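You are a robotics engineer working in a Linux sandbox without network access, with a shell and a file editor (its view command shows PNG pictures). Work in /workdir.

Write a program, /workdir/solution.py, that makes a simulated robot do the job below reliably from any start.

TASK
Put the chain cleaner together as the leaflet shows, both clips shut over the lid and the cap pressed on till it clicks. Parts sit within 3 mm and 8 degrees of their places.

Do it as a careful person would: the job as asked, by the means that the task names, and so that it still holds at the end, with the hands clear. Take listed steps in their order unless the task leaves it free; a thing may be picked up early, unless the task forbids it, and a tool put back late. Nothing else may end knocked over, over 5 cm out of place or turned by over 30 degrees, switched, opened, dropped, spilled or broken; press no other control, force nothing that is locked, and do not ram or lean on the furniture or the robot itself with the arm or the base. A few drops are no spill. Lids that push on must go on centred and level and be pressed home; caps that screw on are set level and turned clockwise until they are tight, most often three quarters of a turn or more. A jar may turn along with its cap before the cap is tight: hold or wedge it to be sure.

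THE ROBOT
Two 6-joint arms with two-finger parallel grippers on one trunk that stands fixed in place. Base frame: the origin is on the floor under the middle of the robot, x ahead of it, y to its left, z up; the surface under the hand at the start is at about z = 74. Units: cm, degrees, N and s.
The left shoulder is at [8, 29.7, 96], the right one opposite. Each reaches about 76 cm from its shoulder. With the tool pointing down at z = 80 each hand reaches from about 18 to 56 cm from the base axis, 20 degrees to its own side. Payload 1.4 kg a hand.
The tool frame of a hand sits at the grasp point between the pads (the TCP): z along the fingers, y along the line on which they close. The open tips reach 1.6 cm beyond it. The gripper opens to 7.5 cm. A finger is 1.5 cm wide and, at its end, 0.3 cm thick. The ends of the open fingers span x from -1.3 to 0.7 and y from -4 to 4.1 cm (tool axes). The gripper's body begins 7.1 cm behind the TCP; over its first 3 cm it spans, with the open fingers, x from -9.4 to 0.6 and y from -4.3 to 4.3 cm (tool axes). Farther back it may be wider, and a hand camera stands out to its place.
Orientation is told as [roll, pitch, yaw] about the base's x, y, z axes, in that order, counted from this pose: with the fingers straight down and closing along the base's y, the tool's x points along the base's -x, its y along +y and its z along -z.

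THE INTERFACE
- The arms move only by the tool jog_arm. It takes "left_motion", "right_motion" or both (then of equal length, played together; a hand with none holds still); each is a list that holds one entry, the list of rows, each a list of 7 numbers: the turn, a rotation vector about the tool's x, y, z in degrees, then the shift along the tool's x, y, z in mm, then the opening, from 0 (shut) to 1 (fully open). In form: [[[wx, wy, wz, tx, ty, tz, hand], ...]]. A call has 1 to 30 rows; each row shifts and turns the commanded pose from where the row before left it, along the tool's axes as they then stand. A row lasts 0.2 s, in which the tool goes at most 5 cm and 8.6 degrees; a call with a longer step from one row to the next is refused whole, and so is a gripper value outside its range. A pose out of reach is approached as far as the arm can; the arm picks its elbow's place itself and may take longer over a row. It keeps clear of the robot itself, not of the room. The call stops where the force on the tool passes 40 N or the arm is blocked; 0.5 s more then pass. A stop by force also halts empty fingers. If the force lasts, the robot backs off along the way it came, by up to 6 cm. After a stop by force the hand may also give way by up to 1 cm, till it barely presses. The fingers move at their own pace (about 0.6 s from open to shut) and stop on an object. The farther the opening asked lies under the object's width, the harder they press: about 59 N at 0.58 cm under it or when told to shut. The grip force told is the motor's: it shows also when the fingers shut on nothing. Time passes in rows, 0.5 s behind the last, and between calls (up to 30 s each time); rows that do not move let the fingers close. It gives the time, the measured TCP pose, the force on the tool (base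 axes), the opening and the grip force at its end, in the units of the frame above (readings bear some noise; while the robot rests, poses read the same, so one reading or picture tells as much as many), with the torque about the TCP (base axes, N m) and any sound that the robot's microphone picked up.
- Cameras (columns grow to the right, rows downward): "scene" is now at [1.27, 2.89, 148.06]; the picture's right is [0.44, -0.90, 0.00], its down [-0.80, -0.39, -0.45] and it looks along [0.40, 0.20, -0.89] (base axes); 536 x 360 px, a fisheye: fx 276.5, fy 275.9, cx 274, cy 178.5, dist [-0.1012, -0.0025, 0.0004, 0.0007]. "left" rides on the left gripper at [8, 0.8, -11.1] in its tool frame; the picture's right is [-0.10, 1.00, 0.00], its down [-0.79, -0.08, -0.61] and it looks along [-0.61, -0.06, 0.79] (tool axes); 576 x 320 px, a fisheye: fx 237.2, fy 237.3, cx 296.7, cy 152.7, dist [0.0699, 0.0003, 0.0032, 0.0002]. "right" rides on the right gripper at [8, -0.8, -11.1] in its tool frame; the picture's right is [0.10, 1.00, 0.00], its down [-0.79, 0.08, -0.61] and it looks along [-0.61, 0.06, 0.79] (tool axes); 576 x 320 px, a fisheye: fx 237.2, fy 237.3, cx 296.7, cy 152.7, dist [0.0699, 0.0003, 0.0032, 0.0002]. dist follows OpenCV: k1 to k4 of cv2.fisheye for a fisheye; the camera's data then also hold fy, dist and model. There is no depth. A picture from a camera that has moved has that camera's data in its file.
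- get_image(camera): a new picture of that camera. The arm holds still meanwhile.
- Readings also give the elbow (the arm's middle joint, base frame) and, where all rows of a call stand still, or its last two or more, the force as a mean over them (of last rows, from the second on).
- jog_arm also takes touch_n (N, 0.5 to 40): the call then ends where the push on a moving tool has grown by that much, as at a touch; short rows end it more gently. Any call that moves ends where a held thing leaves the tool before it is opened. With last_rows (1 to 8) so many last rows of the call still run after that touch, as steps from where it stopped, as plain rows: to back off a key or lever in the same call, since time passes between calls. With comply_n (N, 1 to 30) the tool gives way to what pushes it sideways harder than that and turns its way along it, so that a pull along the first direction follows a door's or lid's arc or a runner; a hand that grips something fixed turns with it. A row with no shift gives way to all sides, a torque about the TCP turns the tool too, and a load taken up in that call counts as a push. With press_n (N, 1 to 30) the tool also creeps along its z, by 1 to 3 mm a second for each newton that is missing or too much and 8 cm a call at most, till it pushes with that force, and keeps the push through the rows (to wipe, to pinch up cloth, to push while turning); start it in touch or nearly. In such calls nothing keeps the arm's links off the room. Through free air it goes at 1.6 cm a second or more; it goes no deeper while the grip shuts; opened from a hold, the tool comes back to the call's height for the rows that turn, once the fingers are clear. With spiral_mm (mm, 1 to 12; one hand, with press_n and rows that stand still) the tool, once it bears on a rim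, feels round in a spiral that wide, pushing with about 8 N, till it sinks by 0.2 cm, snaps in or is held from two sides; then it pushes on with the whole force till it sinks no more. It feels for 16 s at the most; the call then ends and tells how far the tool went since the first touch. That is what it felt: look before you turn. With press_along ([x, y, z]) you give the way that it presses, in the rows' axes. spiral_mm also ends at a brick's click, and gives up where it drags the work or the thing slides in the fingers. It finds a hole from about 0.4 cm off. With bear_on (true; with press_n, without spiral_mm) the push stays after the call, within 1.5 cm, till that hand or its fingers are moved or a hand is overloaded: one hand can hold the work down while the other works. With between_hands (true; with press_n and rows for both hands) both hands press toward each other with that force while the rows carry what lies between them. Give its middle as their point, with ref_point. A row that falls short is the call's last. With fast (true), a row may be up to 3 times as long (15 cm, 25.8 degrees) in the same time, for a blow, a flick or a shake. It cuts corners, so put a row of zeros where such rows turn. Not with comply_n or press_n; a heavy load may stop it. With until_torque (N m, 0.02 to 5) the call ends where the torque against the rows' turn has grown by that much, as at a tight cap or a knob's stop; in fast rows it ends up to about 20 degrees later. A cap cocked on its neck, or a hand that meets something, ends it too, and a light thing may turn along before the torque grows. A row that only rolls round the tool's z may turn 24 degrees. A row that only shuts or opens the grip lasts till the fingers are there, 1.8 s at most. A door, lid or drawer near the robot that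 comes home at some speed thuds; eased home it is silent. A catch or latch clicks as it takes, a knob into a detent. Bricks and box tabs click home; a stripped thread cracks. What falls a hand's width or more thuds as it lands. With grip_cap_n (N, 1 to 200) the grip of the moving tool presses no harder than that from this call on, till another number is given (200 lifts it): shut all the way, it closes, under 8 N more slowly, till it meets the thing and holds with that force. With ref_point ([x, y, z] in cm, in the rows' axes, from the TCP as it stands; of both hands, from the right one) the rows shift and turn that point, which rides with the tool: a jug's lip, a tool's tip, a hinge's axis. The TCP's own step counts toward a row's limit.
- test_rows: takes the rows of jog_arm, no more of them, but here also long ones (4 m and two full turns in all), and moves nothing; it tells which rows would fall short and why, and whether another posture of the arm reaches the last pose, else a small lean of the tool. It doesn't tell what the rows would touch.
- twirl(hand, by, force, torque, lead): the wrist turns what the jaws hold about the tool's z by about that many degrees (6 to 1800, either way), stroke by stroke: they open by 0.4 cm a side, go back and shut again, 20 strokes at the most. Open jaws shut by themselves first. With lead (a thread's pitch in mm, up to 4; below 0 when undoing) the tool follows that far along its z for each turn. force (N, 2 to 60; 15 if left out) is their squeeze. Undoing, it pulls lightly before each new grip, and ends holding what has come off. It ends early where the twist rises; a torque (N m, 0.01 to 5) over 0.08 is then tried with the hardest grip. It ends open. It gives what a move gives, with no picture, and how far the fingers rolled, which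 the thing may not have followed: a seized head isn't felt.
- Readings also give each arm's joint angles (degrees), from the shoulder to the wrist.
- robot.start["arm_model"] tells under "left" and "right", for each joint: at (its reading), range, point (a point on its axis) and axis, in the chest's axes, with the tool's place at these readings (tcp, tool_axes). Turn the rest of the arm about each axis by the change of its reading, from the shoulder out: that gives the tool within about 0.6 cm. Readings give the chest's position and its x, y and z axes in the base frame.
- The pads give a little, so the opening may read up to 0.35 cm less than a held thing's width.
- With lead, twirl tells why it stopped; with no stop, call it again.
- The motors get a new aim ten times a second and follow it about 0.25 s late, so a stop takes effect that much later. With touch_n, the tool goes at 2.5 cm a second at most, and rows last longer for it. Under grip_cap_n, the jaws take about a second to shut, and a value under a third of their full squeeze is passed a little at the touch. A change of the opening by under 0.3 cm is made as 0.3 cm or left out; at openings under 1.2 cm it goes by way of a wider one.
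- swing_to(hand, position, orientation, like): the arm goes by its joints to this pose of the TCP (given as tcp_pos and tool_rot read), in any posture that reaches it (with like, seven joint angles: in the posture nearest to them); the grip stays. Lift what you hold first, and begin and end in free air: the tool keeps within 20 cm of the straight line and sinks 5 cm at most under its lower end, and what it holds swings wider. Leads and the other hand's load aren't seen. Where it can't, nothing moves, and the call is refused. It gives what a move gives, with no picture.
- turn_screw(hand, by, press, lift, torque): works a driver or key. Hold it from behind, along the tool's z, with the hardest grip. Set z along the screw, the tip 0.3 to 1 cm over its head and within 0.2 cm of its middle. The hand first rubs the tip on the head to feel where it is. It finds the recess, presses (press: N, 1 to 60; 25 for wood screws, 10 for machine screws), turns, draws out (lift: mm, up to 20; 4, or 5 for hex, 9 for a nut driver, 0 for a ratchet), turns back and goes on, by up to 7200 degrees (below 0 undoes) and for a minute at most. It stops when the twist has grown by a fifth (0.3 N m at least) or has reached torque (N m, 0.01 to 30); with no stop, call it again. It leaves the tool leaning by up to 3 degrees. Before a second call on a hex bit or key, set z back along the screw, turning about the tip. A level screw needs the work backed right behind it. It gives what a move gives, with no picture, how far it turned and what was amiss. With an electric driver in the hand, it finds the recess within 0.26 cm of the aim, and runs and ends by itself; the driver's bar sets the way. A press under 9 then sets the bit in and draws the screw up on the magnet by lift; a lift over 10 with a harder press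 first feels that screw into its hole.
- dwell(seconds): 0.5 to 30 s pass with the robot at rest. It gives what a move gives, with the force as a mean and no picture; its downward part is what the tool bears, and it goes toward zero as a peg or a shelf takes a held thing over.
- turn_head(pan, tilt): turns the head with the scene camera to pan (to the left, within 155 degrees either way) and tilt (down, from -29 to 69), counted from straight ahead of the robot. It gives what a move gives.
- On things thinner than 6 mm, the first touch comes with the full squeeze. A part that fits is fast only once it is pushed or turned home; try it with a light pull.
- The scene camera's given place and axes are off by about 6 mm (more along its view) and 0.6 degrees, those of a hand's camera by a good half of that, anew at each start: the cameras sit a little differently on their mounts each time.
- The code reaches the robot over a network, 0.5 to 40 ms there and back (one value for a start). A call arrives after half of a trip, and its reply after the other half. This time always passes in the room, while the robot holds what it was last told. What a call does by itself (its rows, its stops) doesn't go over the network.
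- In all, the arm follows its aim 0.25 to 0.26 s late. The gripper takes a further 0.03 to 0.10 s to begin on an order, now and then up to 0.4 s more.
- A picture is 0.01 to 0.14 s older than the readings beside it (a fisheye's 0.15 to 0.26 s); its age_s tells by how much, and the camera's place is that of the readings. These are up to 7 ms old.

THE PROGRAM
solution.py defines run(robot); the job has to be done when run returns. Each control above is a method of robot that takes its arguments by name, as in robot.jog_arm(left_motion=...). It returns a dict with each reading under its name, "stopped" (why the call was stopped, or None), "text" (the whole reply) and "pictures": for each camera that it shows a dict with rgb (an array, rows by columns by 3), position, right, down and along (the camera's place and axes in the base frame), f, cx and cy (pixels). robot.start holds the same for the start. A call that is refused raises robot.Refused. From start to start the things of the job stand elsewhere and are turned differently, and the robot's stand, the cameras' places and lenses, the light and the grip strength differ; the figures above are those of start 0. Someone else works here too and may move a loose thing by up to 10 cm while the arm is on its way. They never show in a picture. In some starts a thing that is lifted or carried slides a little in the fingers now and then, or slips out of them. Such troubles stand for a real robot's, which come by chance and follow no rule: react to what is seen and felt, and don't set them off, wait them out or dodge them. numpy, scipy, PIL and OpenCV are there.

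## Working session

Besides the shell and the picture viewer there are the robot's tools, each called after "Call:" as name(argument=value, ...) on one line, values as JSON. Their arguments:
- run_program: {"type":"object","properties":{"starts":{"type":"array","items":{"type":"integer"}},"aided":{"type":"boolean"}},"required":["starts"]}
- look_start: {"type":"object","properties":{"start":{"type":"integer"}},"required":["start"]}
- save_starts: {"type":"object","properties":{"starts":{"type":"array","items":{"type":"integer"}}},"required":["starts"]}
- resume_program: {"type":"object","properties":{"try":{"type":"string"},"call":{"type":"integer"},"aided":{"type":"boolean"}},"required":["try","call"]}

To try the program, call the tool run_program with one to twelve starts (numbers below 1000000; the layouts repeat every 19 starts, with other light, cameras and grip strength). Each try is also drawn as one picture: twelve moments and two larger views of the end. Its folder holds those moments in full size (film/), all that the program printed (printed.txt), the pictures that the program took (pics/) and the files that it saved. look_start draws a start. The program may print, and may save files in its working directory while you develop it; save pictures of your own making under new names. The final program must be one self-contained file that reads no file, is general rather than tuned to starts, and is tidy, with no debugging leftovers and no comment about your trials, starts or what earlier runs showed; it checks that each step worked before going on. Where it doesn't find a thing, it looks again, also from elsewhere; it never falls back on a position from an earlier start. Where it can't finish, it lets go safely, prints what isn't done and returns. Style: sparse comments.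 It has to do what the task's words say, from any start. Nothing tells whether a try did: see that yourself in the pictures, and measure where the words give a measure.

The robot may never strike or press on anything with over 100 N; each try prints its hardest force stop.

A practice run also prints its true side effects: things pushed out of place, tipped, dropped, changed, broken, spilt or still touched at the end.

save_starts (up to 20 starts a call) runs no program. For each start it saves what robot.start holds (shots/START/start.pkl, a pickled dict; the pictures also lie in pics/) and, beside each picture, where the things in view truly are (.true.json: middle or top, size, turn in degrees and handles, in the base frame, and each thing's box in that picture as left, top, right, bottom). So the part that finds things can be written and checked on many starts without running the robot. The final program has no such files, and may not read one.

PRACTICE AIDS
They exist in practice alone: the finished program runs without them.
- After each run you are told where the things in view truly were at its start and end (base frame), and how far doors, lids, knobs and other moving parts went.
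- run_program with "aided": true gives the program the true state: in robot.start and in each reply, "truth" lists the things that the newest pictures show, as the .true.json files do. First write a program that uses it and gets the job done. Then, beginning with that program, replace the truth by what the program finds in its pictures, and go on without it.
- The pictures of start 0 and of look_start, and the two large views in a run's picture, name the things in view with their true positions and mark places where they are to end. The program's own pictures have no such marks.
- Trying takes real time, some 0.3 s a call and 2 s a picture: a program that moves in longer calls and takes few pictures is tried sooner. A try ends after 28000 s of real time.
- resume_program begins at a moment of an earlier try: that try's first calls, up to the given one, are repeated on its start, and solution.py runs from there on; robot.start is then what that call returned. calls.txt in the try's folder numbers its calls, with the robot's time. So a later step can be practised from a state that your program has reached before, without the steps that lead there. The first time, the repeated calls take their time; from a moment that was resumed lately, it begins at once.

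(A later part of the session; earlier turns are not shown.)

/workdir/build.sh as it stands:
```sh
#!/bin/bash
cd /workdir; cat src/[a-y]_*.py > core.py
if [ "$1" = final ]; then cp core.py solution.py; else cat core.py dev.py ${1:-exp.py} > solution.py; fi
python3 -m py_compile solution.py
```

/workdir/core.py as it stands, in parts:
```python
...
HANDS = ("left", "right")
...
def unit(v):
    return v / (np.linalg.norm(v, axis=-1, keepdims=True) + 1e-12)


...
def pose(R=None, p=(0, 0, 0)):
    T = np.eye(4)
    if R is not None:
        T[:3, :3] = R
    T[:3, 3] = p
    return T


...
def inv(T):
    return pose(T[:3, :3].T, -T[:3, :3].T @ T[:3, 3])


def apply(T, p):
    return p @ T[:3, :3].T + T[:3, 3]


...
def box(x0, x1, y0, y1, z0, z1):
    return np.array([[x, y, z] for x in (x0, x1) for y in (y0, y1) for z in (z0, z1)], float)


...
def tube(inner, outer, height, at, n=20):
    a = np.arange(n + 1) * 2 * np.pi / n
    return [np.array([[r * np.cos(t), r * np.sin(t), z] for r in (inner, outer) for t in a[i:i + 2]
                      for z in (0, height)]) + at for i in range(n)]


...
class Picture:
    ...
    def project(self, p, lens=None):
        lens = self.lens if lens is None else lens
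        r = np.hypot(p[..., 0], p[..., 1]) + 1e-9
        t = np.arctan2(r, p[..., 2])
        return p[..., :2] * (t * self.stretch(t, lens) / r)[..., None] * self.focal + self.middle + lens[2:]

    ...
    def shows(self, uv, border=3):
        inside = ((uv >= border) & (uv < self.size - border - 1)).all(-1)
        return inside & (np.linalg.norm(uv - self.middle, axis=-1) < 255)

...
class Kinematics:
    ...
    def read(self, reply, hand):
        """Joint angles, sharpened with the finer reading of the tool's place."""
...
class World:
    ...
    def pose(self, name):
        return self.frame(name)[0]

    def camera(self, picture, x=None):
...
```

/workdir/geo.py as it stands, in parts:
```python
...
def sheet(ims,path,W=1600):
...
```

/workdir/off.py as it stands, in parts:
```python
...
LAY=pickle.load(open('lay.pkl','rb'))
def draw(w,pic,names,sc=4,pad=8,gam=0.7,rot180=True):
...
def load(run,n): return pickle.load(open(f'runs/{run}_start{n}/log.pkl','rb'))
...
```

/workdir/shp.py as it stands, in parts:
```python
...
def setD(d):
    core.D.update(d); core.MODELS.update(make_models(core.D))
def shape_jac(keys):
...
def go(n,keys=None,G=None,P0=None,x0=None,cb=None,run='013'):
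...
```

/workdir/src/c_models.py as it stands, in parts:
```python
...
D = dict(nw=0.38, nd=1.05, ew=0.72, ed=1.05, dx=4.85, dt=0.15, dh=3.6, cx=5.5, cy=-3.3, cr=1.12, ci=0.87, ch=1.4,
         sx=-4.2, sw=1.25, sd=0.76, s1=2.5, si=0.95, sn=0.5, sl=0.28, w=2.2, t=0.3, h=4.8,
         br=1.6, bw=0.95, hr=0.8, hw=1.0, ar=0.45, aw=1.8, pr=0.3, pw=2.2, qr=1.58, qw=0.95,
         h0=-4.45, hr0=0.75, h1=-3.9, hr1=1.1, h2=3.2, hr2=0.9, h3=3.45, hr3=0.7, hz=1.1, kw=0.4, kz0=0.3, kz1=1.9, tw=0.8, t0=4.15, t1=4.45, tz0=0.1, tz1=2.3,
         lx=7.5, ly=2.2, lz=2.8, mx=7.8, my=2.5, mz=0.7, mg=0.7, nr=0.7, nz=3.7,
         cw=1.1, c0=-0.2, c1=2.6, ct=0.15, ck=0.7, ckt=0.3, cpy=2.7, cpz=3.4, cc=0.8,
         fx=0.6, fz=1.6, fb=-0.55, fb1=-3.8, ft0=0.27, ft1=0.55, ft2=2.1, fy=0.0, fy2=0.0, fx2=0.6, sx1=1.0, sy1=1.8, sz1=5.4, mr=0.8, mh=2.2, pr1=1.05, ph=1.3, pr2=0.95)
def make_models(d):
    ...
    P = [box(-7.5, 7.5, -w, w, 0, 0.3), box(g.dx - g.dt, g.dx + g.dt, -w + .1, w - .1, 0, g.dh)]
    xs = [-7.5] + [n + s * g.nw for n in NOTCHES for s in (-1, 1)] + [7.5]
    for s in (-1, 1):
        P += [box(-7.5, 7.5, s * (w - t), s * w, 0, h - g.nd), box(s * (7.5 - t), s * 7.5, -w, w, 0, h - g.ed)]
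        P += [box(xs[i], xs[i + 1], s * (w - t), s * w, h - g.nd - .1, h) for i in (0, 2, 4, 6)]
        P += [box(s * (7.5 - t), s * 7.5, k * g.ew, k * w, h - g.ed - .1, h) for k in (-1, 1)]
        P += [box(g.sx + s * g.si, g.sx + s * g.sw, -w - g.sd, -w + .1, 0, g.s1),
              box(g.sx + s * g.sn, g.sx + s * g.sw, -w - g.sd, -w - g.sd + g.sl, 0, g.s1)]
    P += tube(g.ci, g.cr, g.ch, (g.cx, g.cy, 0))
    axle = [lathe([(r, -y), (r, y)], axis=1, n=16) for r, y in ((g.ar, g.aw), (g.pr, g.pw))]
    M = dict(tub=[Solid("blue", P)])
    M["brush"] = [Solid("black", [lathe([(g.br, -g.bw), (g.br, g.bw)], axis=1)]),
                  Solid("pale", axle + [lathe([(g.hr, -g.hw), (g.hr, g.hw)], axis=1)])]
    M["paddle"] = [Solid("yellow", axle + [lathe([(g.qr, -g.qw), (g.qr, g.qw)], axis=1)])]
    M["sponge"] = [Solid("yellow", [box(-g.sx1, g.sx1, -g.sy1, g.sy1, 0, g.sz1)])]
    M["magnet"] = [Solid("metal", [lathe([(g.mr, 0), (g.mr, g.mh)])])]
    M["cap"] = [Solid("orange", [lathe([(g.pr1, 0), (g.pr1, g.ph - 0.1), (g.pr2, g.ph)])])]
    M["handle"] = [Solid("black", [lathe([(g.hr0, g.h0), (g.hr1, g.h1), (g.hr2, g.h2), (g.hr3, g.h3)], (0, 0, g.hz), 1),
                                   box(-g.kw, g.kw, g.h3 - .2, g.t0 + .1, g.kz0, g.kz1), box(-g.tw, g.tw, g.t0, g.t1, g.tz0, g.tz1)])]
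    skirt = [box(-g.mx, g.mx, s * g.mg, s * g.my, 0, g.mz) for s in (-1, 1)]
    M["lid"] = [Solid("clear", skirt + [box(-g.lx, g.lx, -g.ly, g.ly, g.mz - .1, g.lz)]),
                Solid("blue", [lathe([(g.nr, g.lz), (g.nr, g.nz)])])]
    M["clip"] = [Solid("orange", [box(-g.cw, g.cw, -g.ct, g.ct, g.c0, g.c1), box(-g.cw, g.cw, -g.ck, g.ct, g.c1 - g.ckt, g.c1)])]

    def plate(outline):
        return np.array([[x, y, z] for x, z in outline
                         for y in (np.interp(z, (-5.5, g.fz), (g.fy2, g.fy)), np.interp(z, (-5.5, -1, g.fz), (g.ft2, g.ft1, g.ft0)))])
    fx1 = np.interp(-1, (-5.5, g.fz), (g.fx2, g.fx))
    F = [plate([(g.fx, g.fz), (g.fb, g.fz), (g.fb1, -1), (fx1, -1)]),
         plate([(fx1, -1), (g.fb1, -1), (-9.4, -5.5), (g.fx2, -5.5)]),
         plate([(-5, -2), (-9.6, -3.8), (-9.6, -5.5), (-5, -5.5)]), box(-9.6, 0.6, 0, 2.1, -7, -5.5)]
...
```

View /workdir/tmp/m.png

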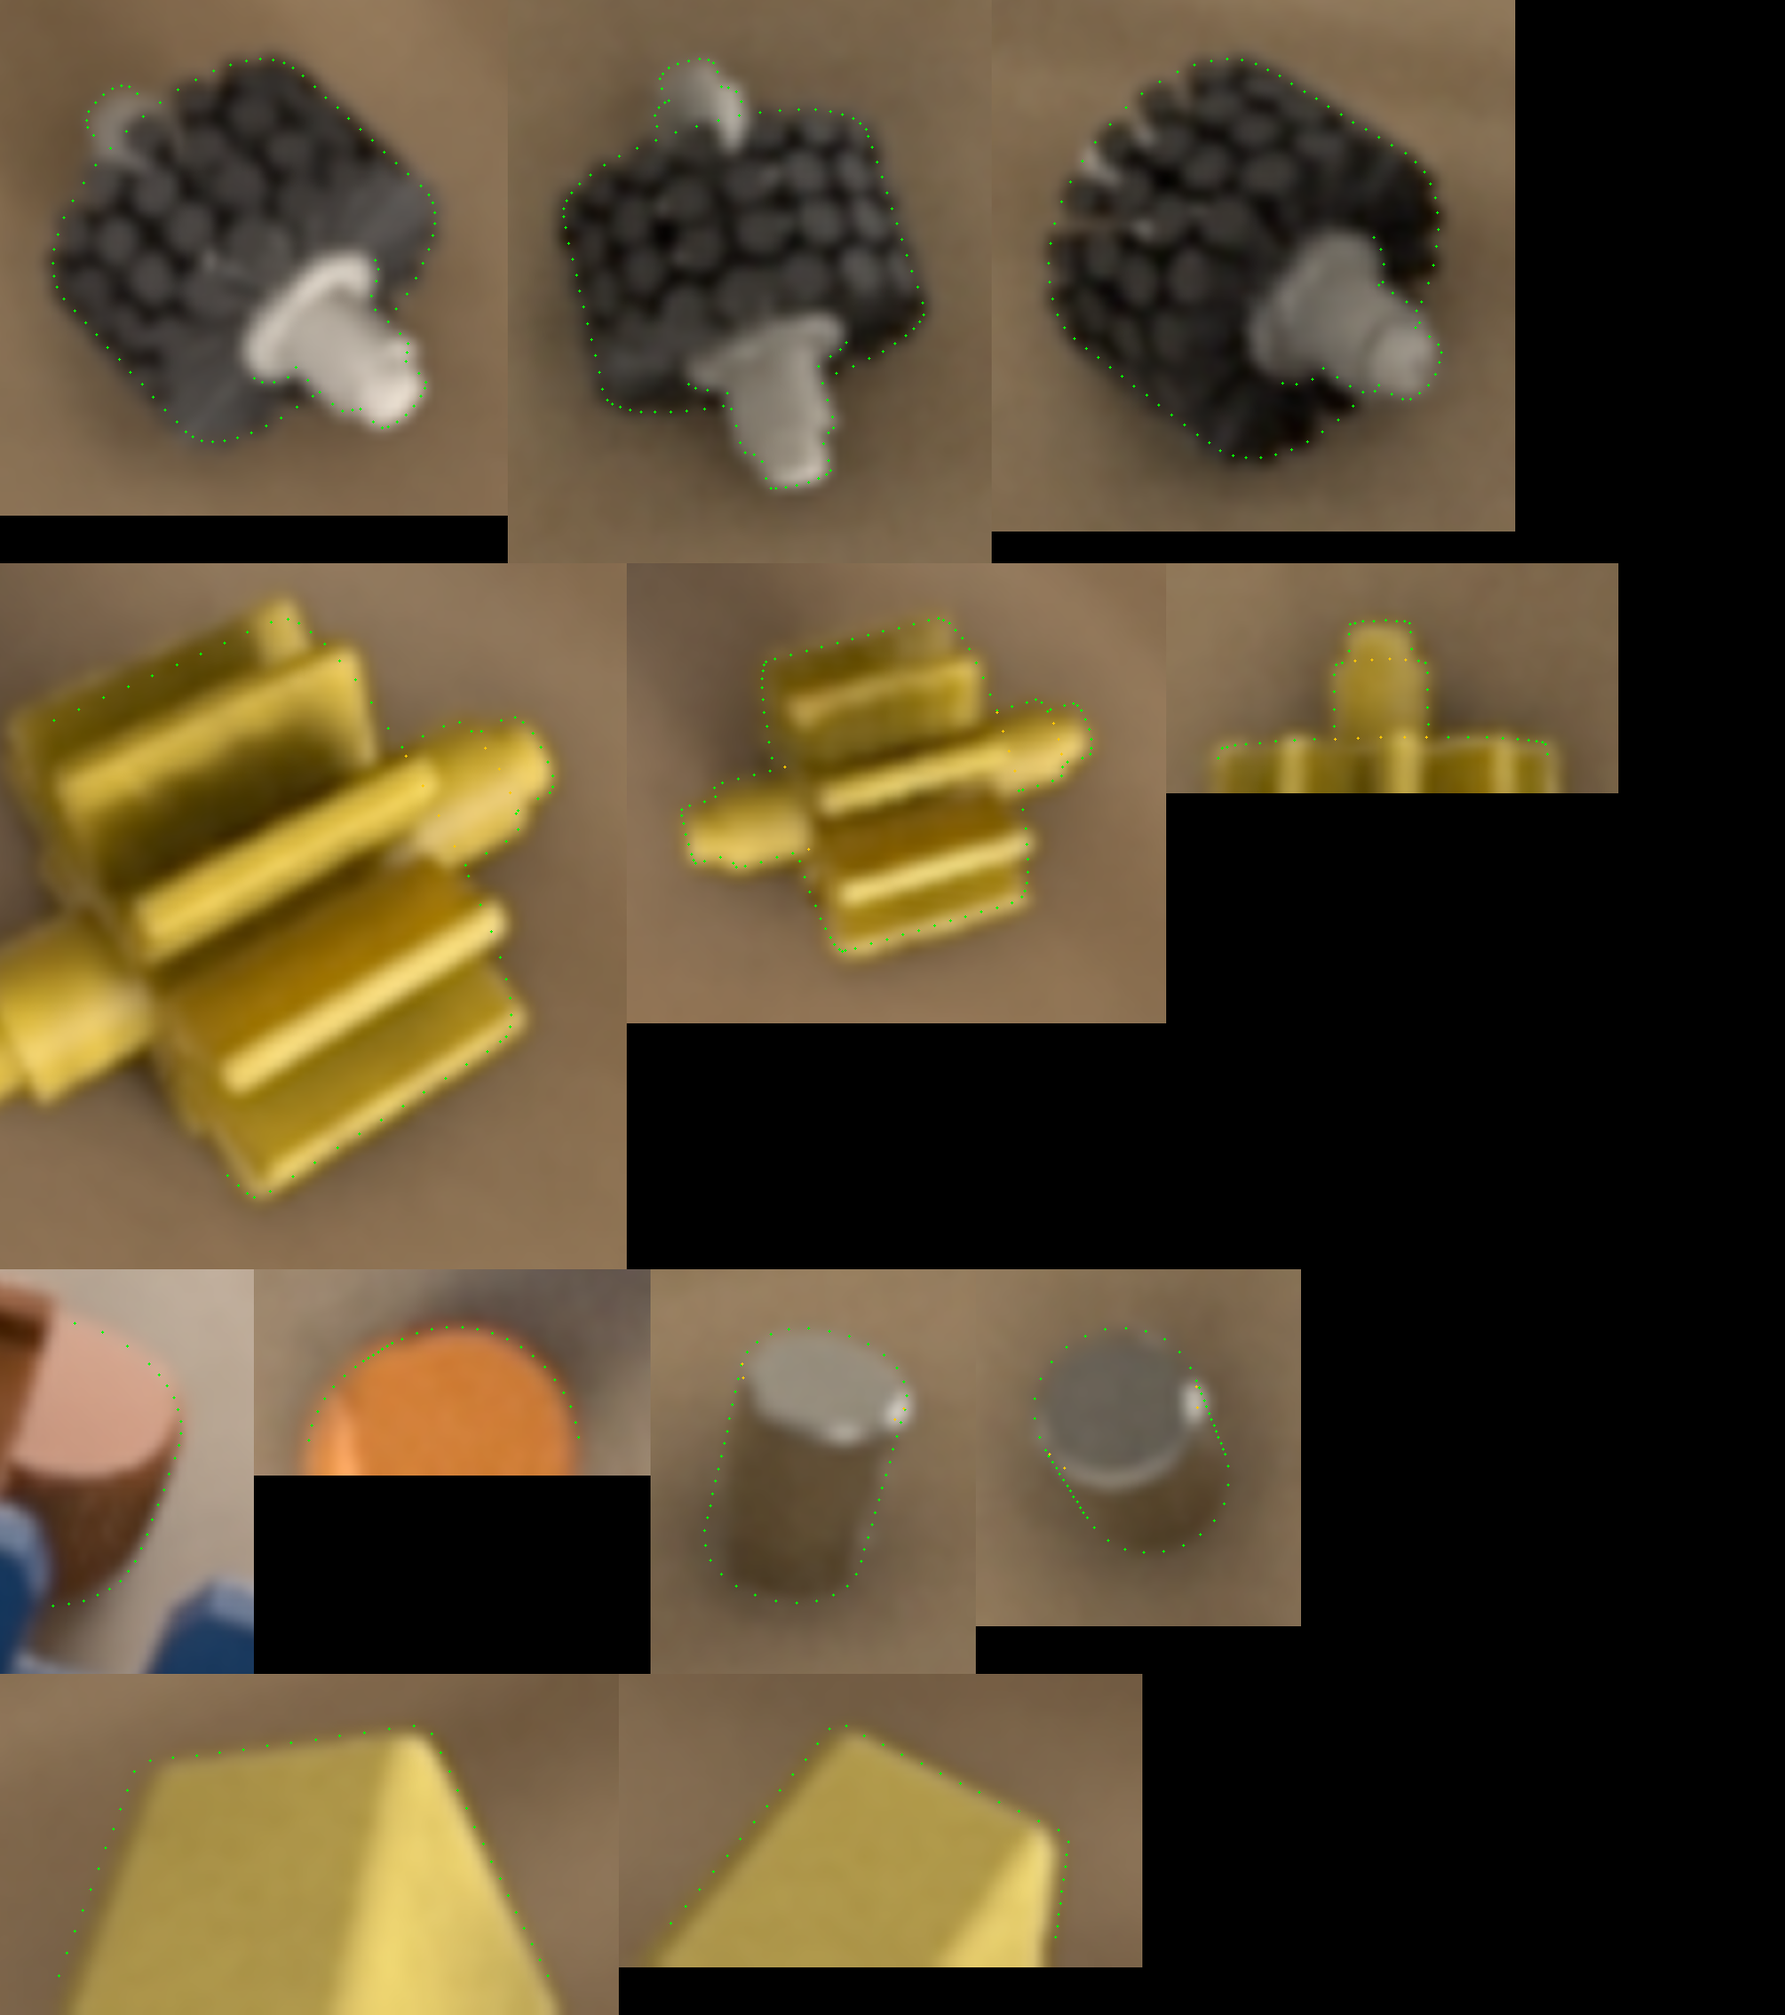

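View /workdir/tmp/m2.png

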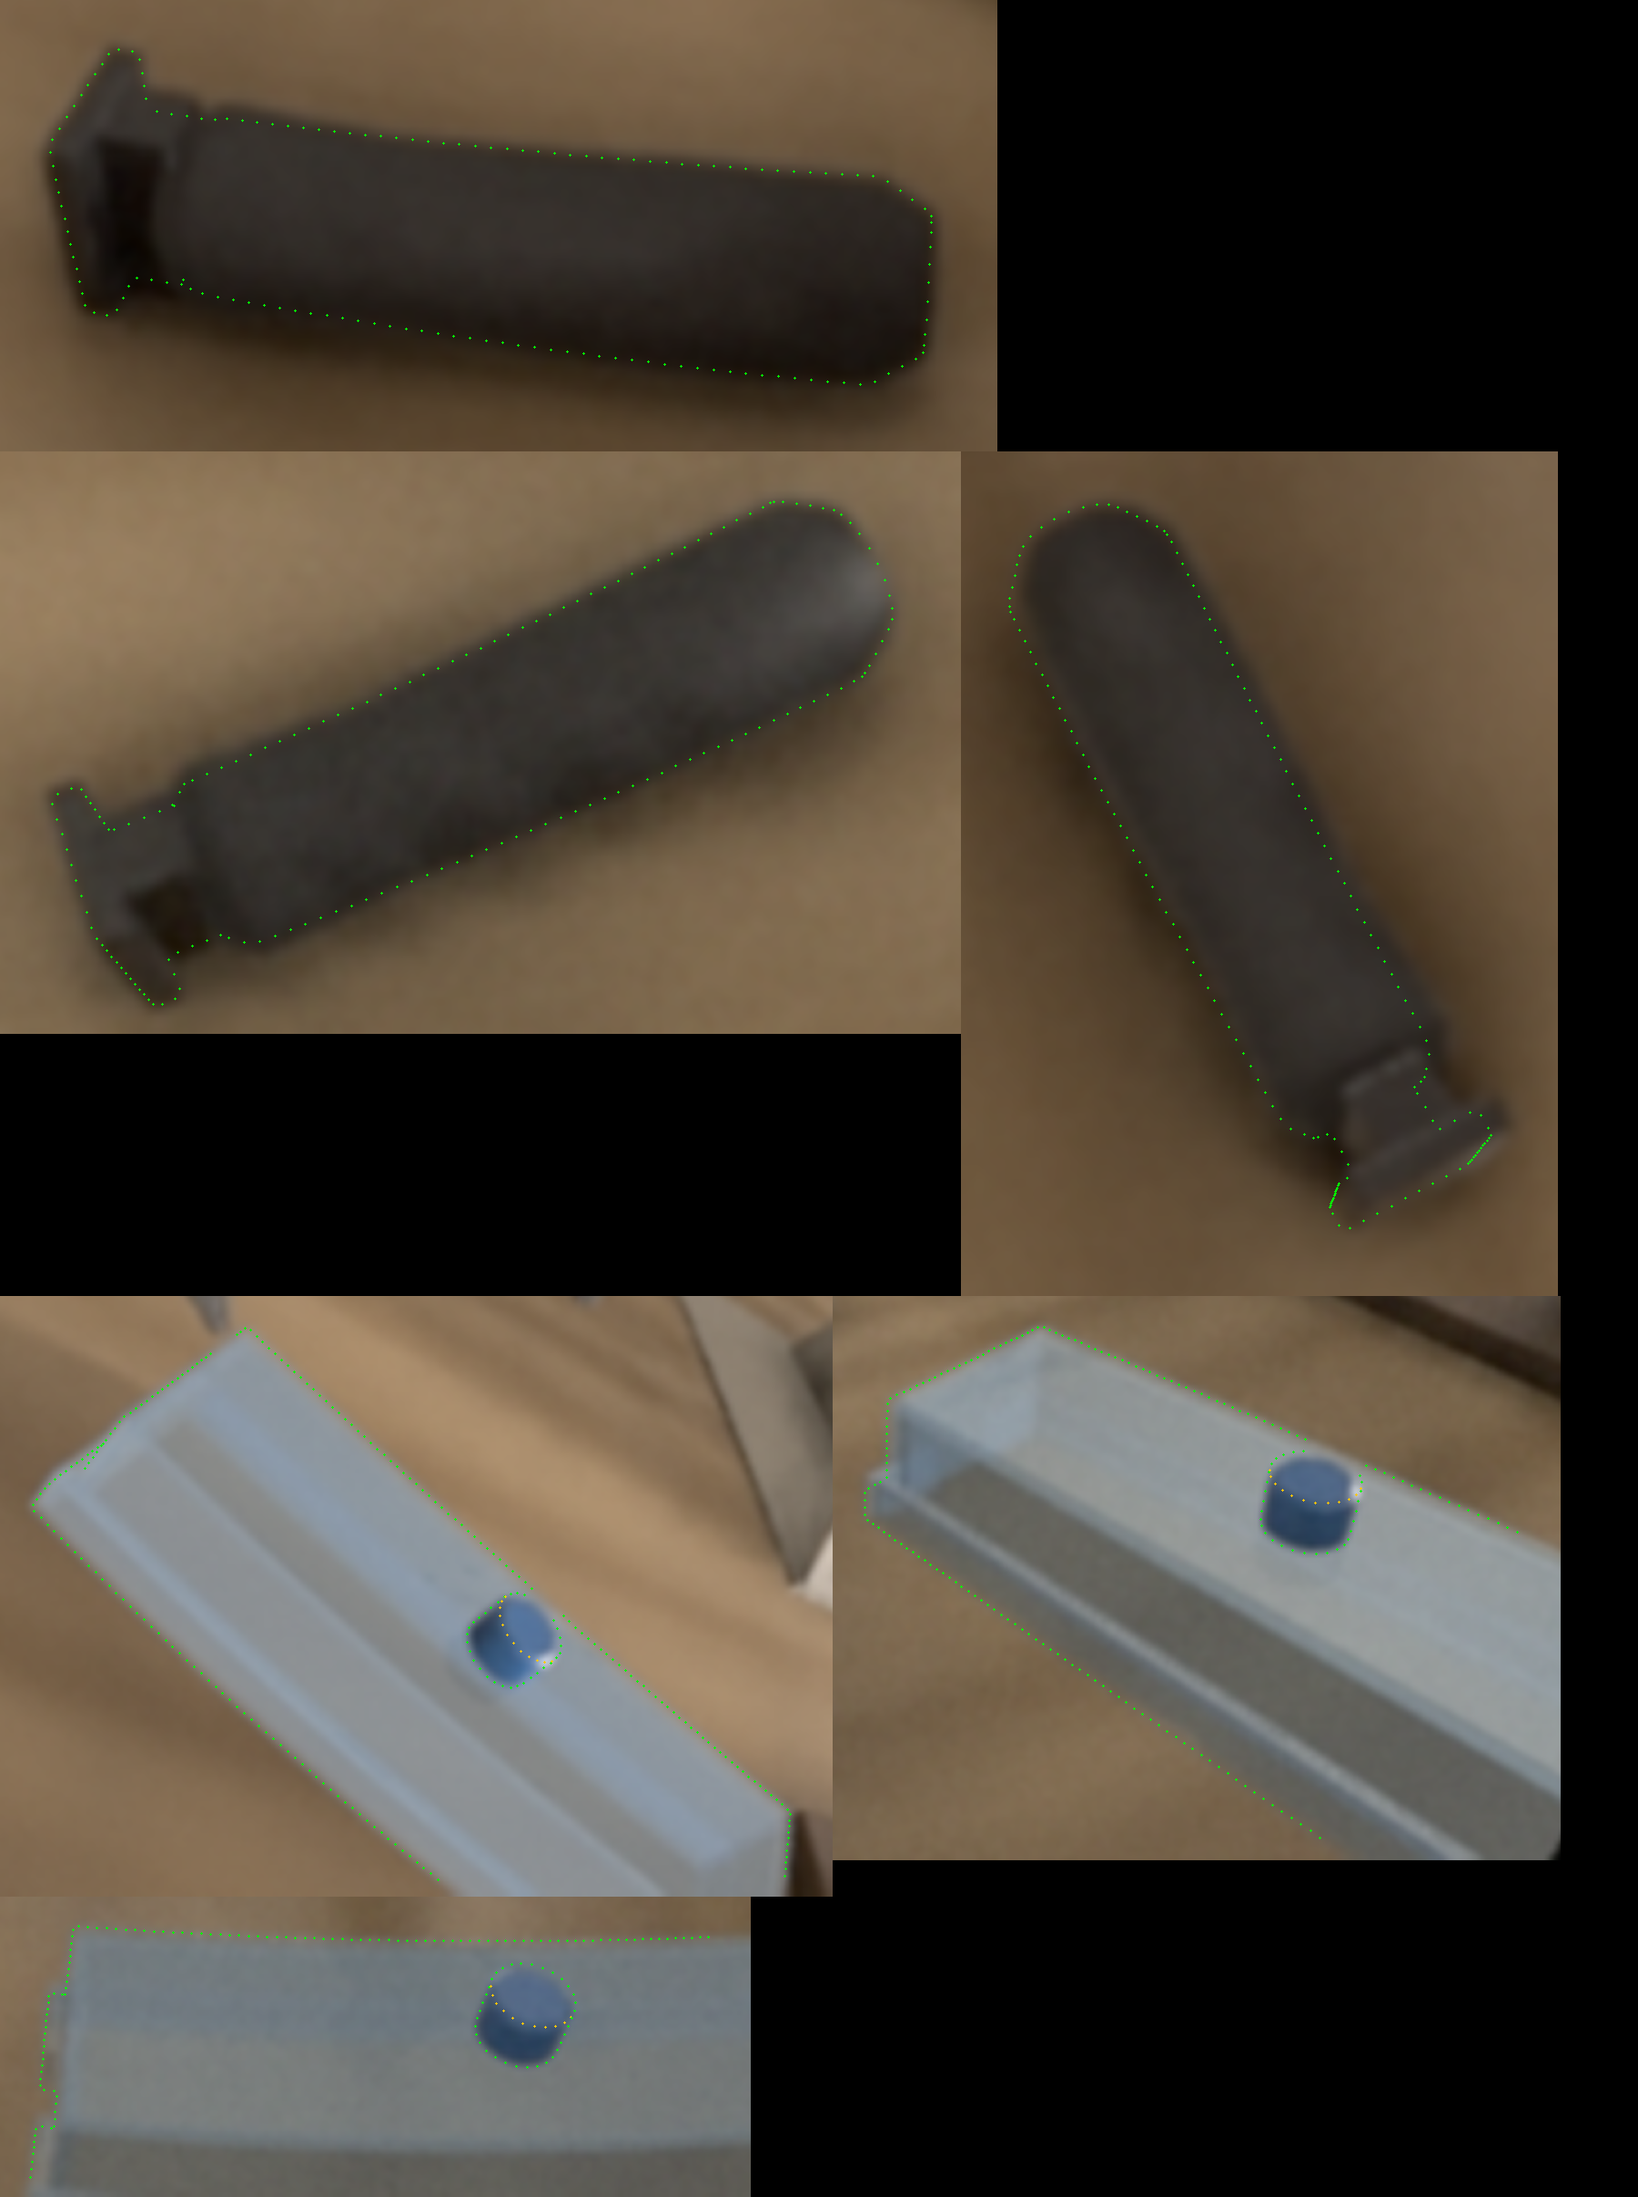

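View /workdir/tmp/m3.png

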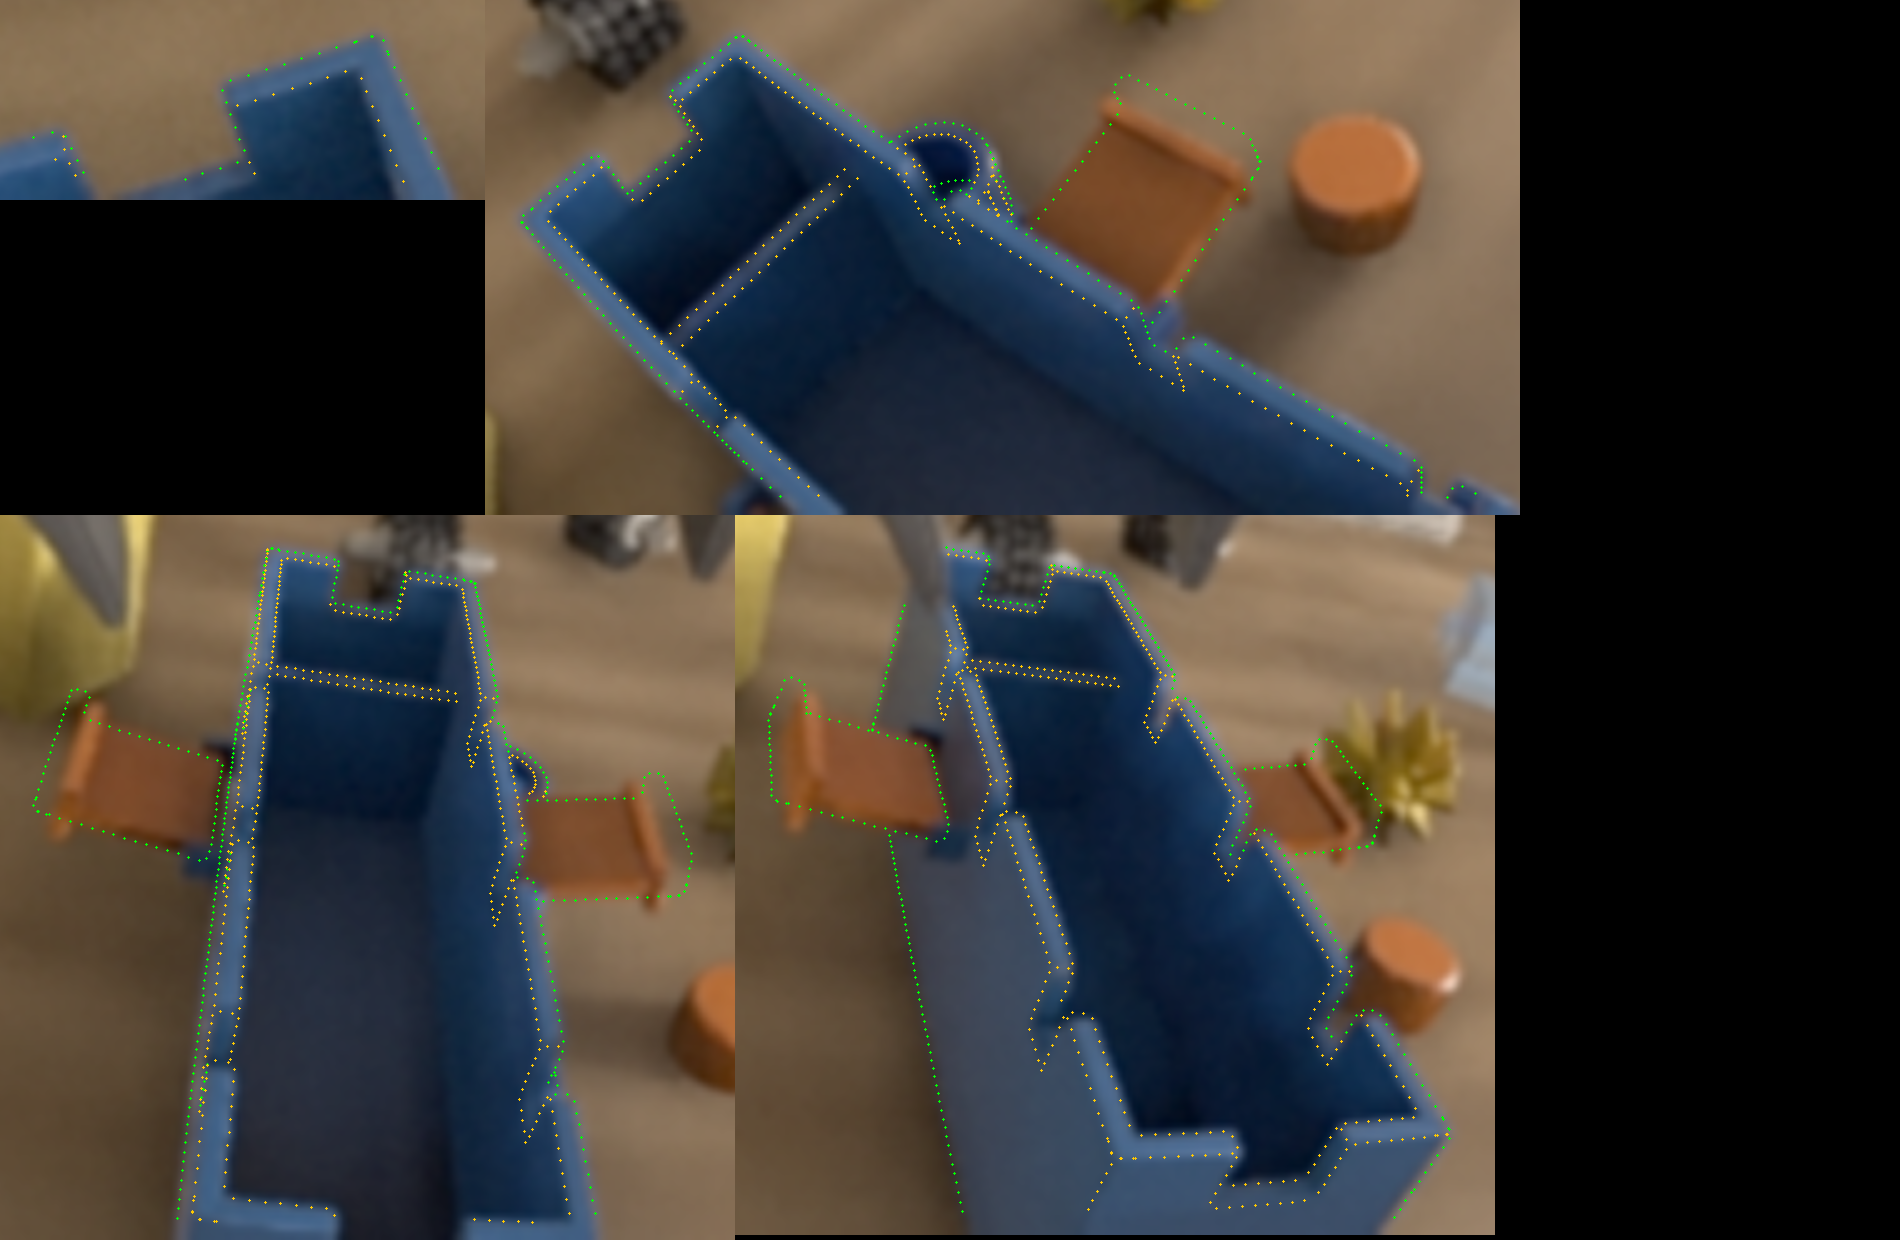

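```bash
cd /workdir && cat > t11.py <<'E'
from shp import *
out=[]
def cb(w,pic,sh,k):
    if pic.camera=='scene': return
    cam=w.camera(pic)[0]; T=w.pose('tub')
    for s in (1,-1):
        c=apply(T,np.array([.8,s*3.8,3.5])); v=apply(inv(T),cam[:3,3])-[.8,s*3.8,3.5]; uv=pic.project(apply(inv(cam),c))
        if pic.shows(uv,25) and np.linalg.norm(v)<22:
            # rectified crop, up = tub z
            z=unit(c-cam[:3,3]); x=unit(np.cross(z,[0,0,1])); y=np.cross(z,x); g=np.mgrid[-2.2:2.2:300j,-2.2:2.2:300j]
            p=c+g[1][...,None]*x+g[0][...,None]*y; im=cv2.remap(pic.rgb,pic.project(apply(inv(cam),p)).astype(np.float32),None,cv2.INTER_CUBIC)
            out.append((np.linalg.norm(v),unit(v)*[1,s,1],(255*(im[...,::-1]/255).clip(0,1)**.7).astype(np.uint8)))
for n in (0,6,17): go(n,cb=cb)
sel=sorted(out,key=lambda o:-abs(o[1][0])+o[0]*.01)[:6]+sorted(out,key=lambda o:-o[1][1]+o[0]*.01)[:4]
for o in sel: print(round(o[0]),o[1])
sheet([o[2] for o in sel],'tmp/m.png',1500)
E
python3 t11.py
```

```text
21 [-0.886  0.213  0.412]
21 [-0.867  0.062  0.495]
21 [-0.861 -0.121  0.495]
22 [-0.871 -0.134  0.473]
21 [-0.841 -0.242  0.484]
19 [-0.81   0.406  0.423]
19 [-0.244  0.697  0.674]
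18 [0.185 0.525 0.831]
19 [0.279 0.512 0.812]
17 [-0.238  0.474  0.848]
```

View /workdir/tmp/m.png

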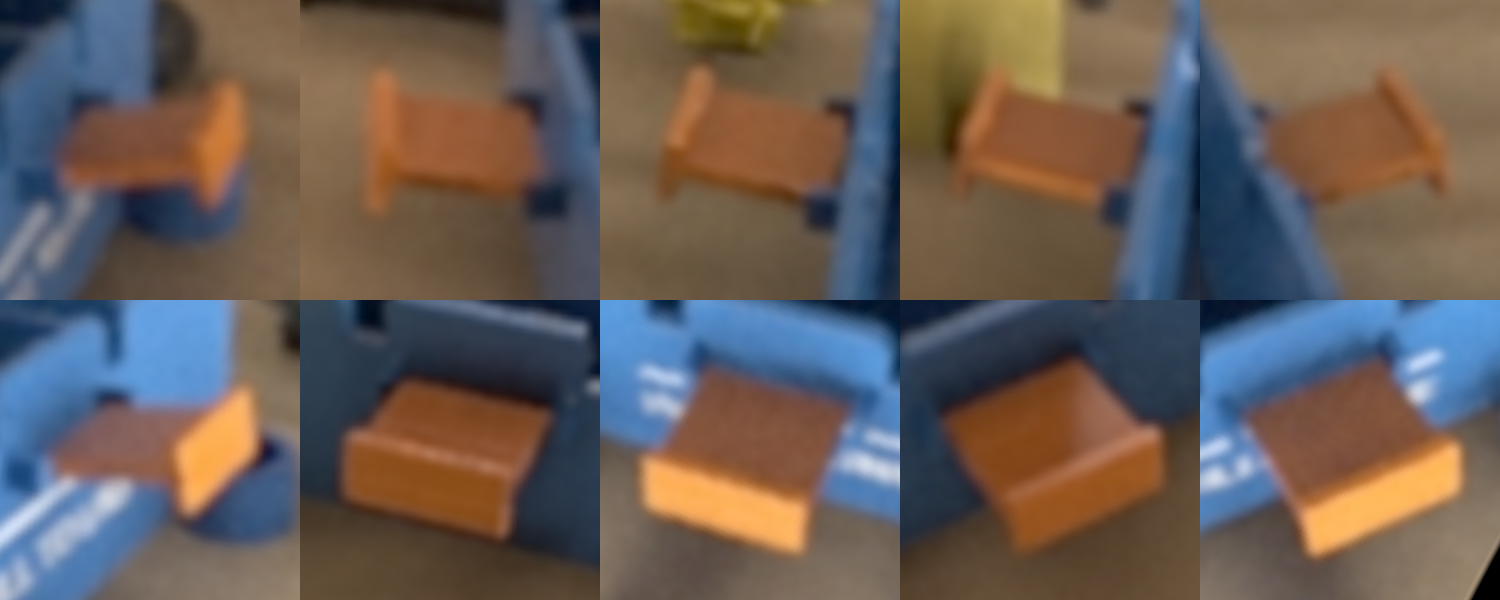

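```bash
cd /workdir && python3 - <<'E'
s=open('src/c_models.py').read()
s=s.replace("cw=1.1, c0=-0.2, c1=2.6, ct=0.15, ck=0.7, ckt=0.3,","cw=1.1, cw0=1.1, c0=-0.1, c1=2.2, ct=0.1, ct0=0.1, ck=0.45, co=0.5, ckt=0.22, gx=1.45, gy=2.9, gz0=3.15, gz1=3.65,")
s=s.replace("[box(-g.cw, g.cw, -g.ct, g.ct, g.c0, g.c1), box(-g.cw, g.cw, -g.ck, g.ct, g.c1 - g.ckt, g.c1)]","[box(-g.cw0, g.cw, -g.ct0, g.ct, g.c0, g.c1), box(-g.cw0, g.cw, -g.ck, g.co, g.c1 - g.ckt, g.c1)]")
s=s.replace("    P += tube(","        P += [box(g.cc + s * 1.13, g.cc + s * g.gx, k * (w - .1), k * g.gy, g.gz0, g.gz1) for k in (-1, 1)]\n    P += tube(")
s=s.replace("hr2=0.9, h3=3.45, hr3=0.7, hz=1.1, kw=0.4, kz0=0.3, kz1=1.9","hr2=1.0, h3=3.45, hr3=0.85, hz=1.1, kw=0.4, kz0=0.1, kz1=2.2")
s=s.replace("mz=0.7, mg=0.7","mz=0.75, mg=0.7").replace("lz=2.8","lz=2.75")
open('src/c_models.py','w').write(s)
E
./build.sh; cat > t12.py <<'E'
from shp import *
fixed={'w','h','cpy','cpz','cc','fz'}
keys=[k for k in core.D if k not in fixed]
D0=dict(core.D)
for it in range(3):
    G=shape_jac(keys); P=np.eye(len(keys))*0.12**2; x=np.array([D0[k]-core.D[k] for k in keys])*0.3
    for n in (0,6,17):
        w=go(n,keys,G,P,x); s=w.slot['shape']; x,P=w.x[s].copy(),w.P[s,s].copy()
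    setD({k:core.D[k]+v for k,v in zip(keys,x)})
    print(it,np.abs(x).max(),flush=True)
print(' '.join(f"{k}={core.D[k]:.2f}({D0[k]}±{np.sqrt(P[i,i])*100:.0f})" for i,k in enumerate(keys)))
pickle.dump(dict(core.D),open('tmp/D.pkl','wb'))
E
OMP_NUM_THREADS=1 OPENBLAS_NUM_THREADS=1 timeout 570 python3 t12.py
```

```text
0 0.6199315699937068
1 0.1215897588705509
2 0.05618585149596856
nw=0.37(0.38±0) nd=1.01(1.05±1) ew=0.74(0.72±0) ed=1.09(1.05±1) dx=4.85(4.85±0) dt=0.18(0.15±0) dh=3.59(3.6±1) cx=5.51(5.5±0) cy=-3.25(-3.3±1) cr=1.17(1.12±0) ci=0.86(0.87±1) ch=1.32(1.4±1) sx=-4.19(-4.2±0) sw=1.26(1.25±0) sd=0.78(0.76±0) s1=2.53(2.5±1) si=0.95(0.95±2) sn=0.50(0.5±1) sl=0.28(0.28±1) t=0.31(0.3±0) br=1.64(1.6±0) bw=0.88(0.95±0) hr=0.75(0.8±0) hw=0.98(1.0±1) ar=0.44(0.45±0) aw=1.87(1.8±0) pr=0.29(0.3±0) pw=2.15(2.2±0) qr=1.65(1.58±0) qw=0.89(0.95±0) h0=-4.45(-4.45±2) hr0=0.79(0.75±1) h1=-3.86(-3.9±2) hr1=1.11(1.1±0) h2=3.27(3.2±3) hr2=1.00(1.0±1) h3=3.56(3.45±4) hr3=0.76(0.85±9) hz=1.09(1.1±1) kw=0.45(0.4±2) kz0=0.13(0.1±3) kz1=2.14(2.2±3) tw=0.86(0.8±1) t0=4.13(4.15±2) t1=4.48(4.45±2) tz0=0.16(0.1±4) tz1=2.25(2.3±1) lx=7.51(7.5±1) ly=2.18(2.2±1) lz=2.82(2.75±1) mx=7.81(7.8±1) my=2.47(2.5±1) mz=1.08(0.75±1) mg=0.67(0.7±3) nr=0.65(0.7±0) nz=3.63(3.7±1) cw=1.15(1.1±1) cw0=1.19(1.1±0) c0=-0.16(-0.1±1) c1=2.26(2.2±0) ct=0.11(0.1±1) ct0=0.19(0.1±1) ck=0.49(0.45±1) co=0.60(0.5±1) ckt=0.27(0.22±1) gx=1.44(1.45±1) gy=2.82(2.9±1) gz0=3.15(3.15±2) gz1=3.59(3.65±2) fx=0.55(0.6±1) fb=-0.53(-0.55±2) fb1=-3.09(-3.8±2) ft0=0.33(0.27±0) ft1=0.79(0.55±0) ft2=2.62(2.1±1) fy=-0.03(0.0±0) fy2=0.34(0.0±0) fx2=0.62(0.6±1) sx1=0.91(1.0±0) sy1=1.76(1.8±0) sz1=5.31(5.4±1) mr=0.77(0.8±0) mh=2.15(2.2±1) pr1=1.06(1.05±0) ph=1.22(1.3±1) pr2=1.02(0.95±2)
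```

```bash
cd /workdir && cat > t13.py <<'E'
from shp import *
setD(pickle.load(open('tmp/D.pkl','rb')))
ims=[];seen=set(); more=[]
def cb(w,pic,sh,k):
    if pic.camera=='scene': return
    key=(pic.camera,round(w.arms[pic.camera].width))
    if key not in seen and key in (('left',7),('left',8),('left',2),('right',3)): seen.add(key); ims.append(draw(w,pic,[pic.camera],4,pad=14)); print(key,sh[pic.camera])
w=go(6,cb=cb)
for h in HANDS:
    for k in ('arm','base','mount','lens'): print(h,k,w.x[w.slot[k,h]]*(1 if k=='arm' else [100,100,1,1] if k=='lens' else [1,1,1,57,57,57]))
sheet(ims,'tmp/m.png',1500)
import json
for t in LAY[0]: print(t['name'],t['size'],[ (k,v) for k,v in t.items() if k not in('name','size','centre','yaw','box','foot_top_z')] if 'tub' in t['name'] else '')
E
python3 t13.py | cut -c1-900
```

```text
('left', 8) (np.float64(0.8431372549019608), 202)
('left', 2) (np.float64(0.6838709677419355), 144)
('left', 7) (np.float64(0.8506493506493507), 196)
('right', 3) (np.float64(0.8709677419354839), 165)
left arm [-0.706 -0.339  0.951 -1.476 -2.194 -0.215  0.065  0.012  0.359 -0.409 -0.036 -0.031 -0.098 -0.179 -0.108]
left base [-0.182  0.155  0.286  0.292 -0.908  0.007]
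left mount [-0.185 -0.087 -0.279  0.239 -0.043  0.387]
left lens [-0.095 -0.032 -1.06  -0.491]
right arm [-0.121 -0.767  0.311 -0.131 -0.992 -3.027  0.06   0.005  0.11  -0.4   -0.03  -0.036 -0.138 -0.189 -0.102]
right base [ 0.004 -0.054  0.011 -0.241 -0.367 -0.001]
right mount [-0.382 -0.025  0.235  0.292  0.067 -0.102]
right lens [-0.134 -0.136 -0.532 -0.637]
blue cleaner tub [15.0, 6.6, 4.8] [('tilt', 0)]
round magnet [1.6, 1.6, 2.2] 
yellow sponge [2.0, 3.6, 5.4] 
brush wheel [3.3, 4.4, 3.3] 
paddle wheel [3.3, 4.4, 3.3] 
brush wheel [3.3, 4.4, 3.3] 
clear cleaner lid [15.6, 5.0, 3.7] 
black handle [2.2, 8.9, 2.3] 
orange filler cap [2.1, 2.1, 1.3] 
seventeen tooth sprocket [7.1, 7.1, 0.2] 
nineteen tooth sprocket [7.9, 7.9, 0.2] 
blue spacer [4.1, 4.1, 0.3] 
fourteen tooth sprocket [5.9, 5.9, 0.2] 
blue spacer [4.1, 4.1, 0.3] 
fifteen tooth sprocket [6.3, 6.3, 0.2] 
blue spacer [4.1, 4.1, 0.3] 
```

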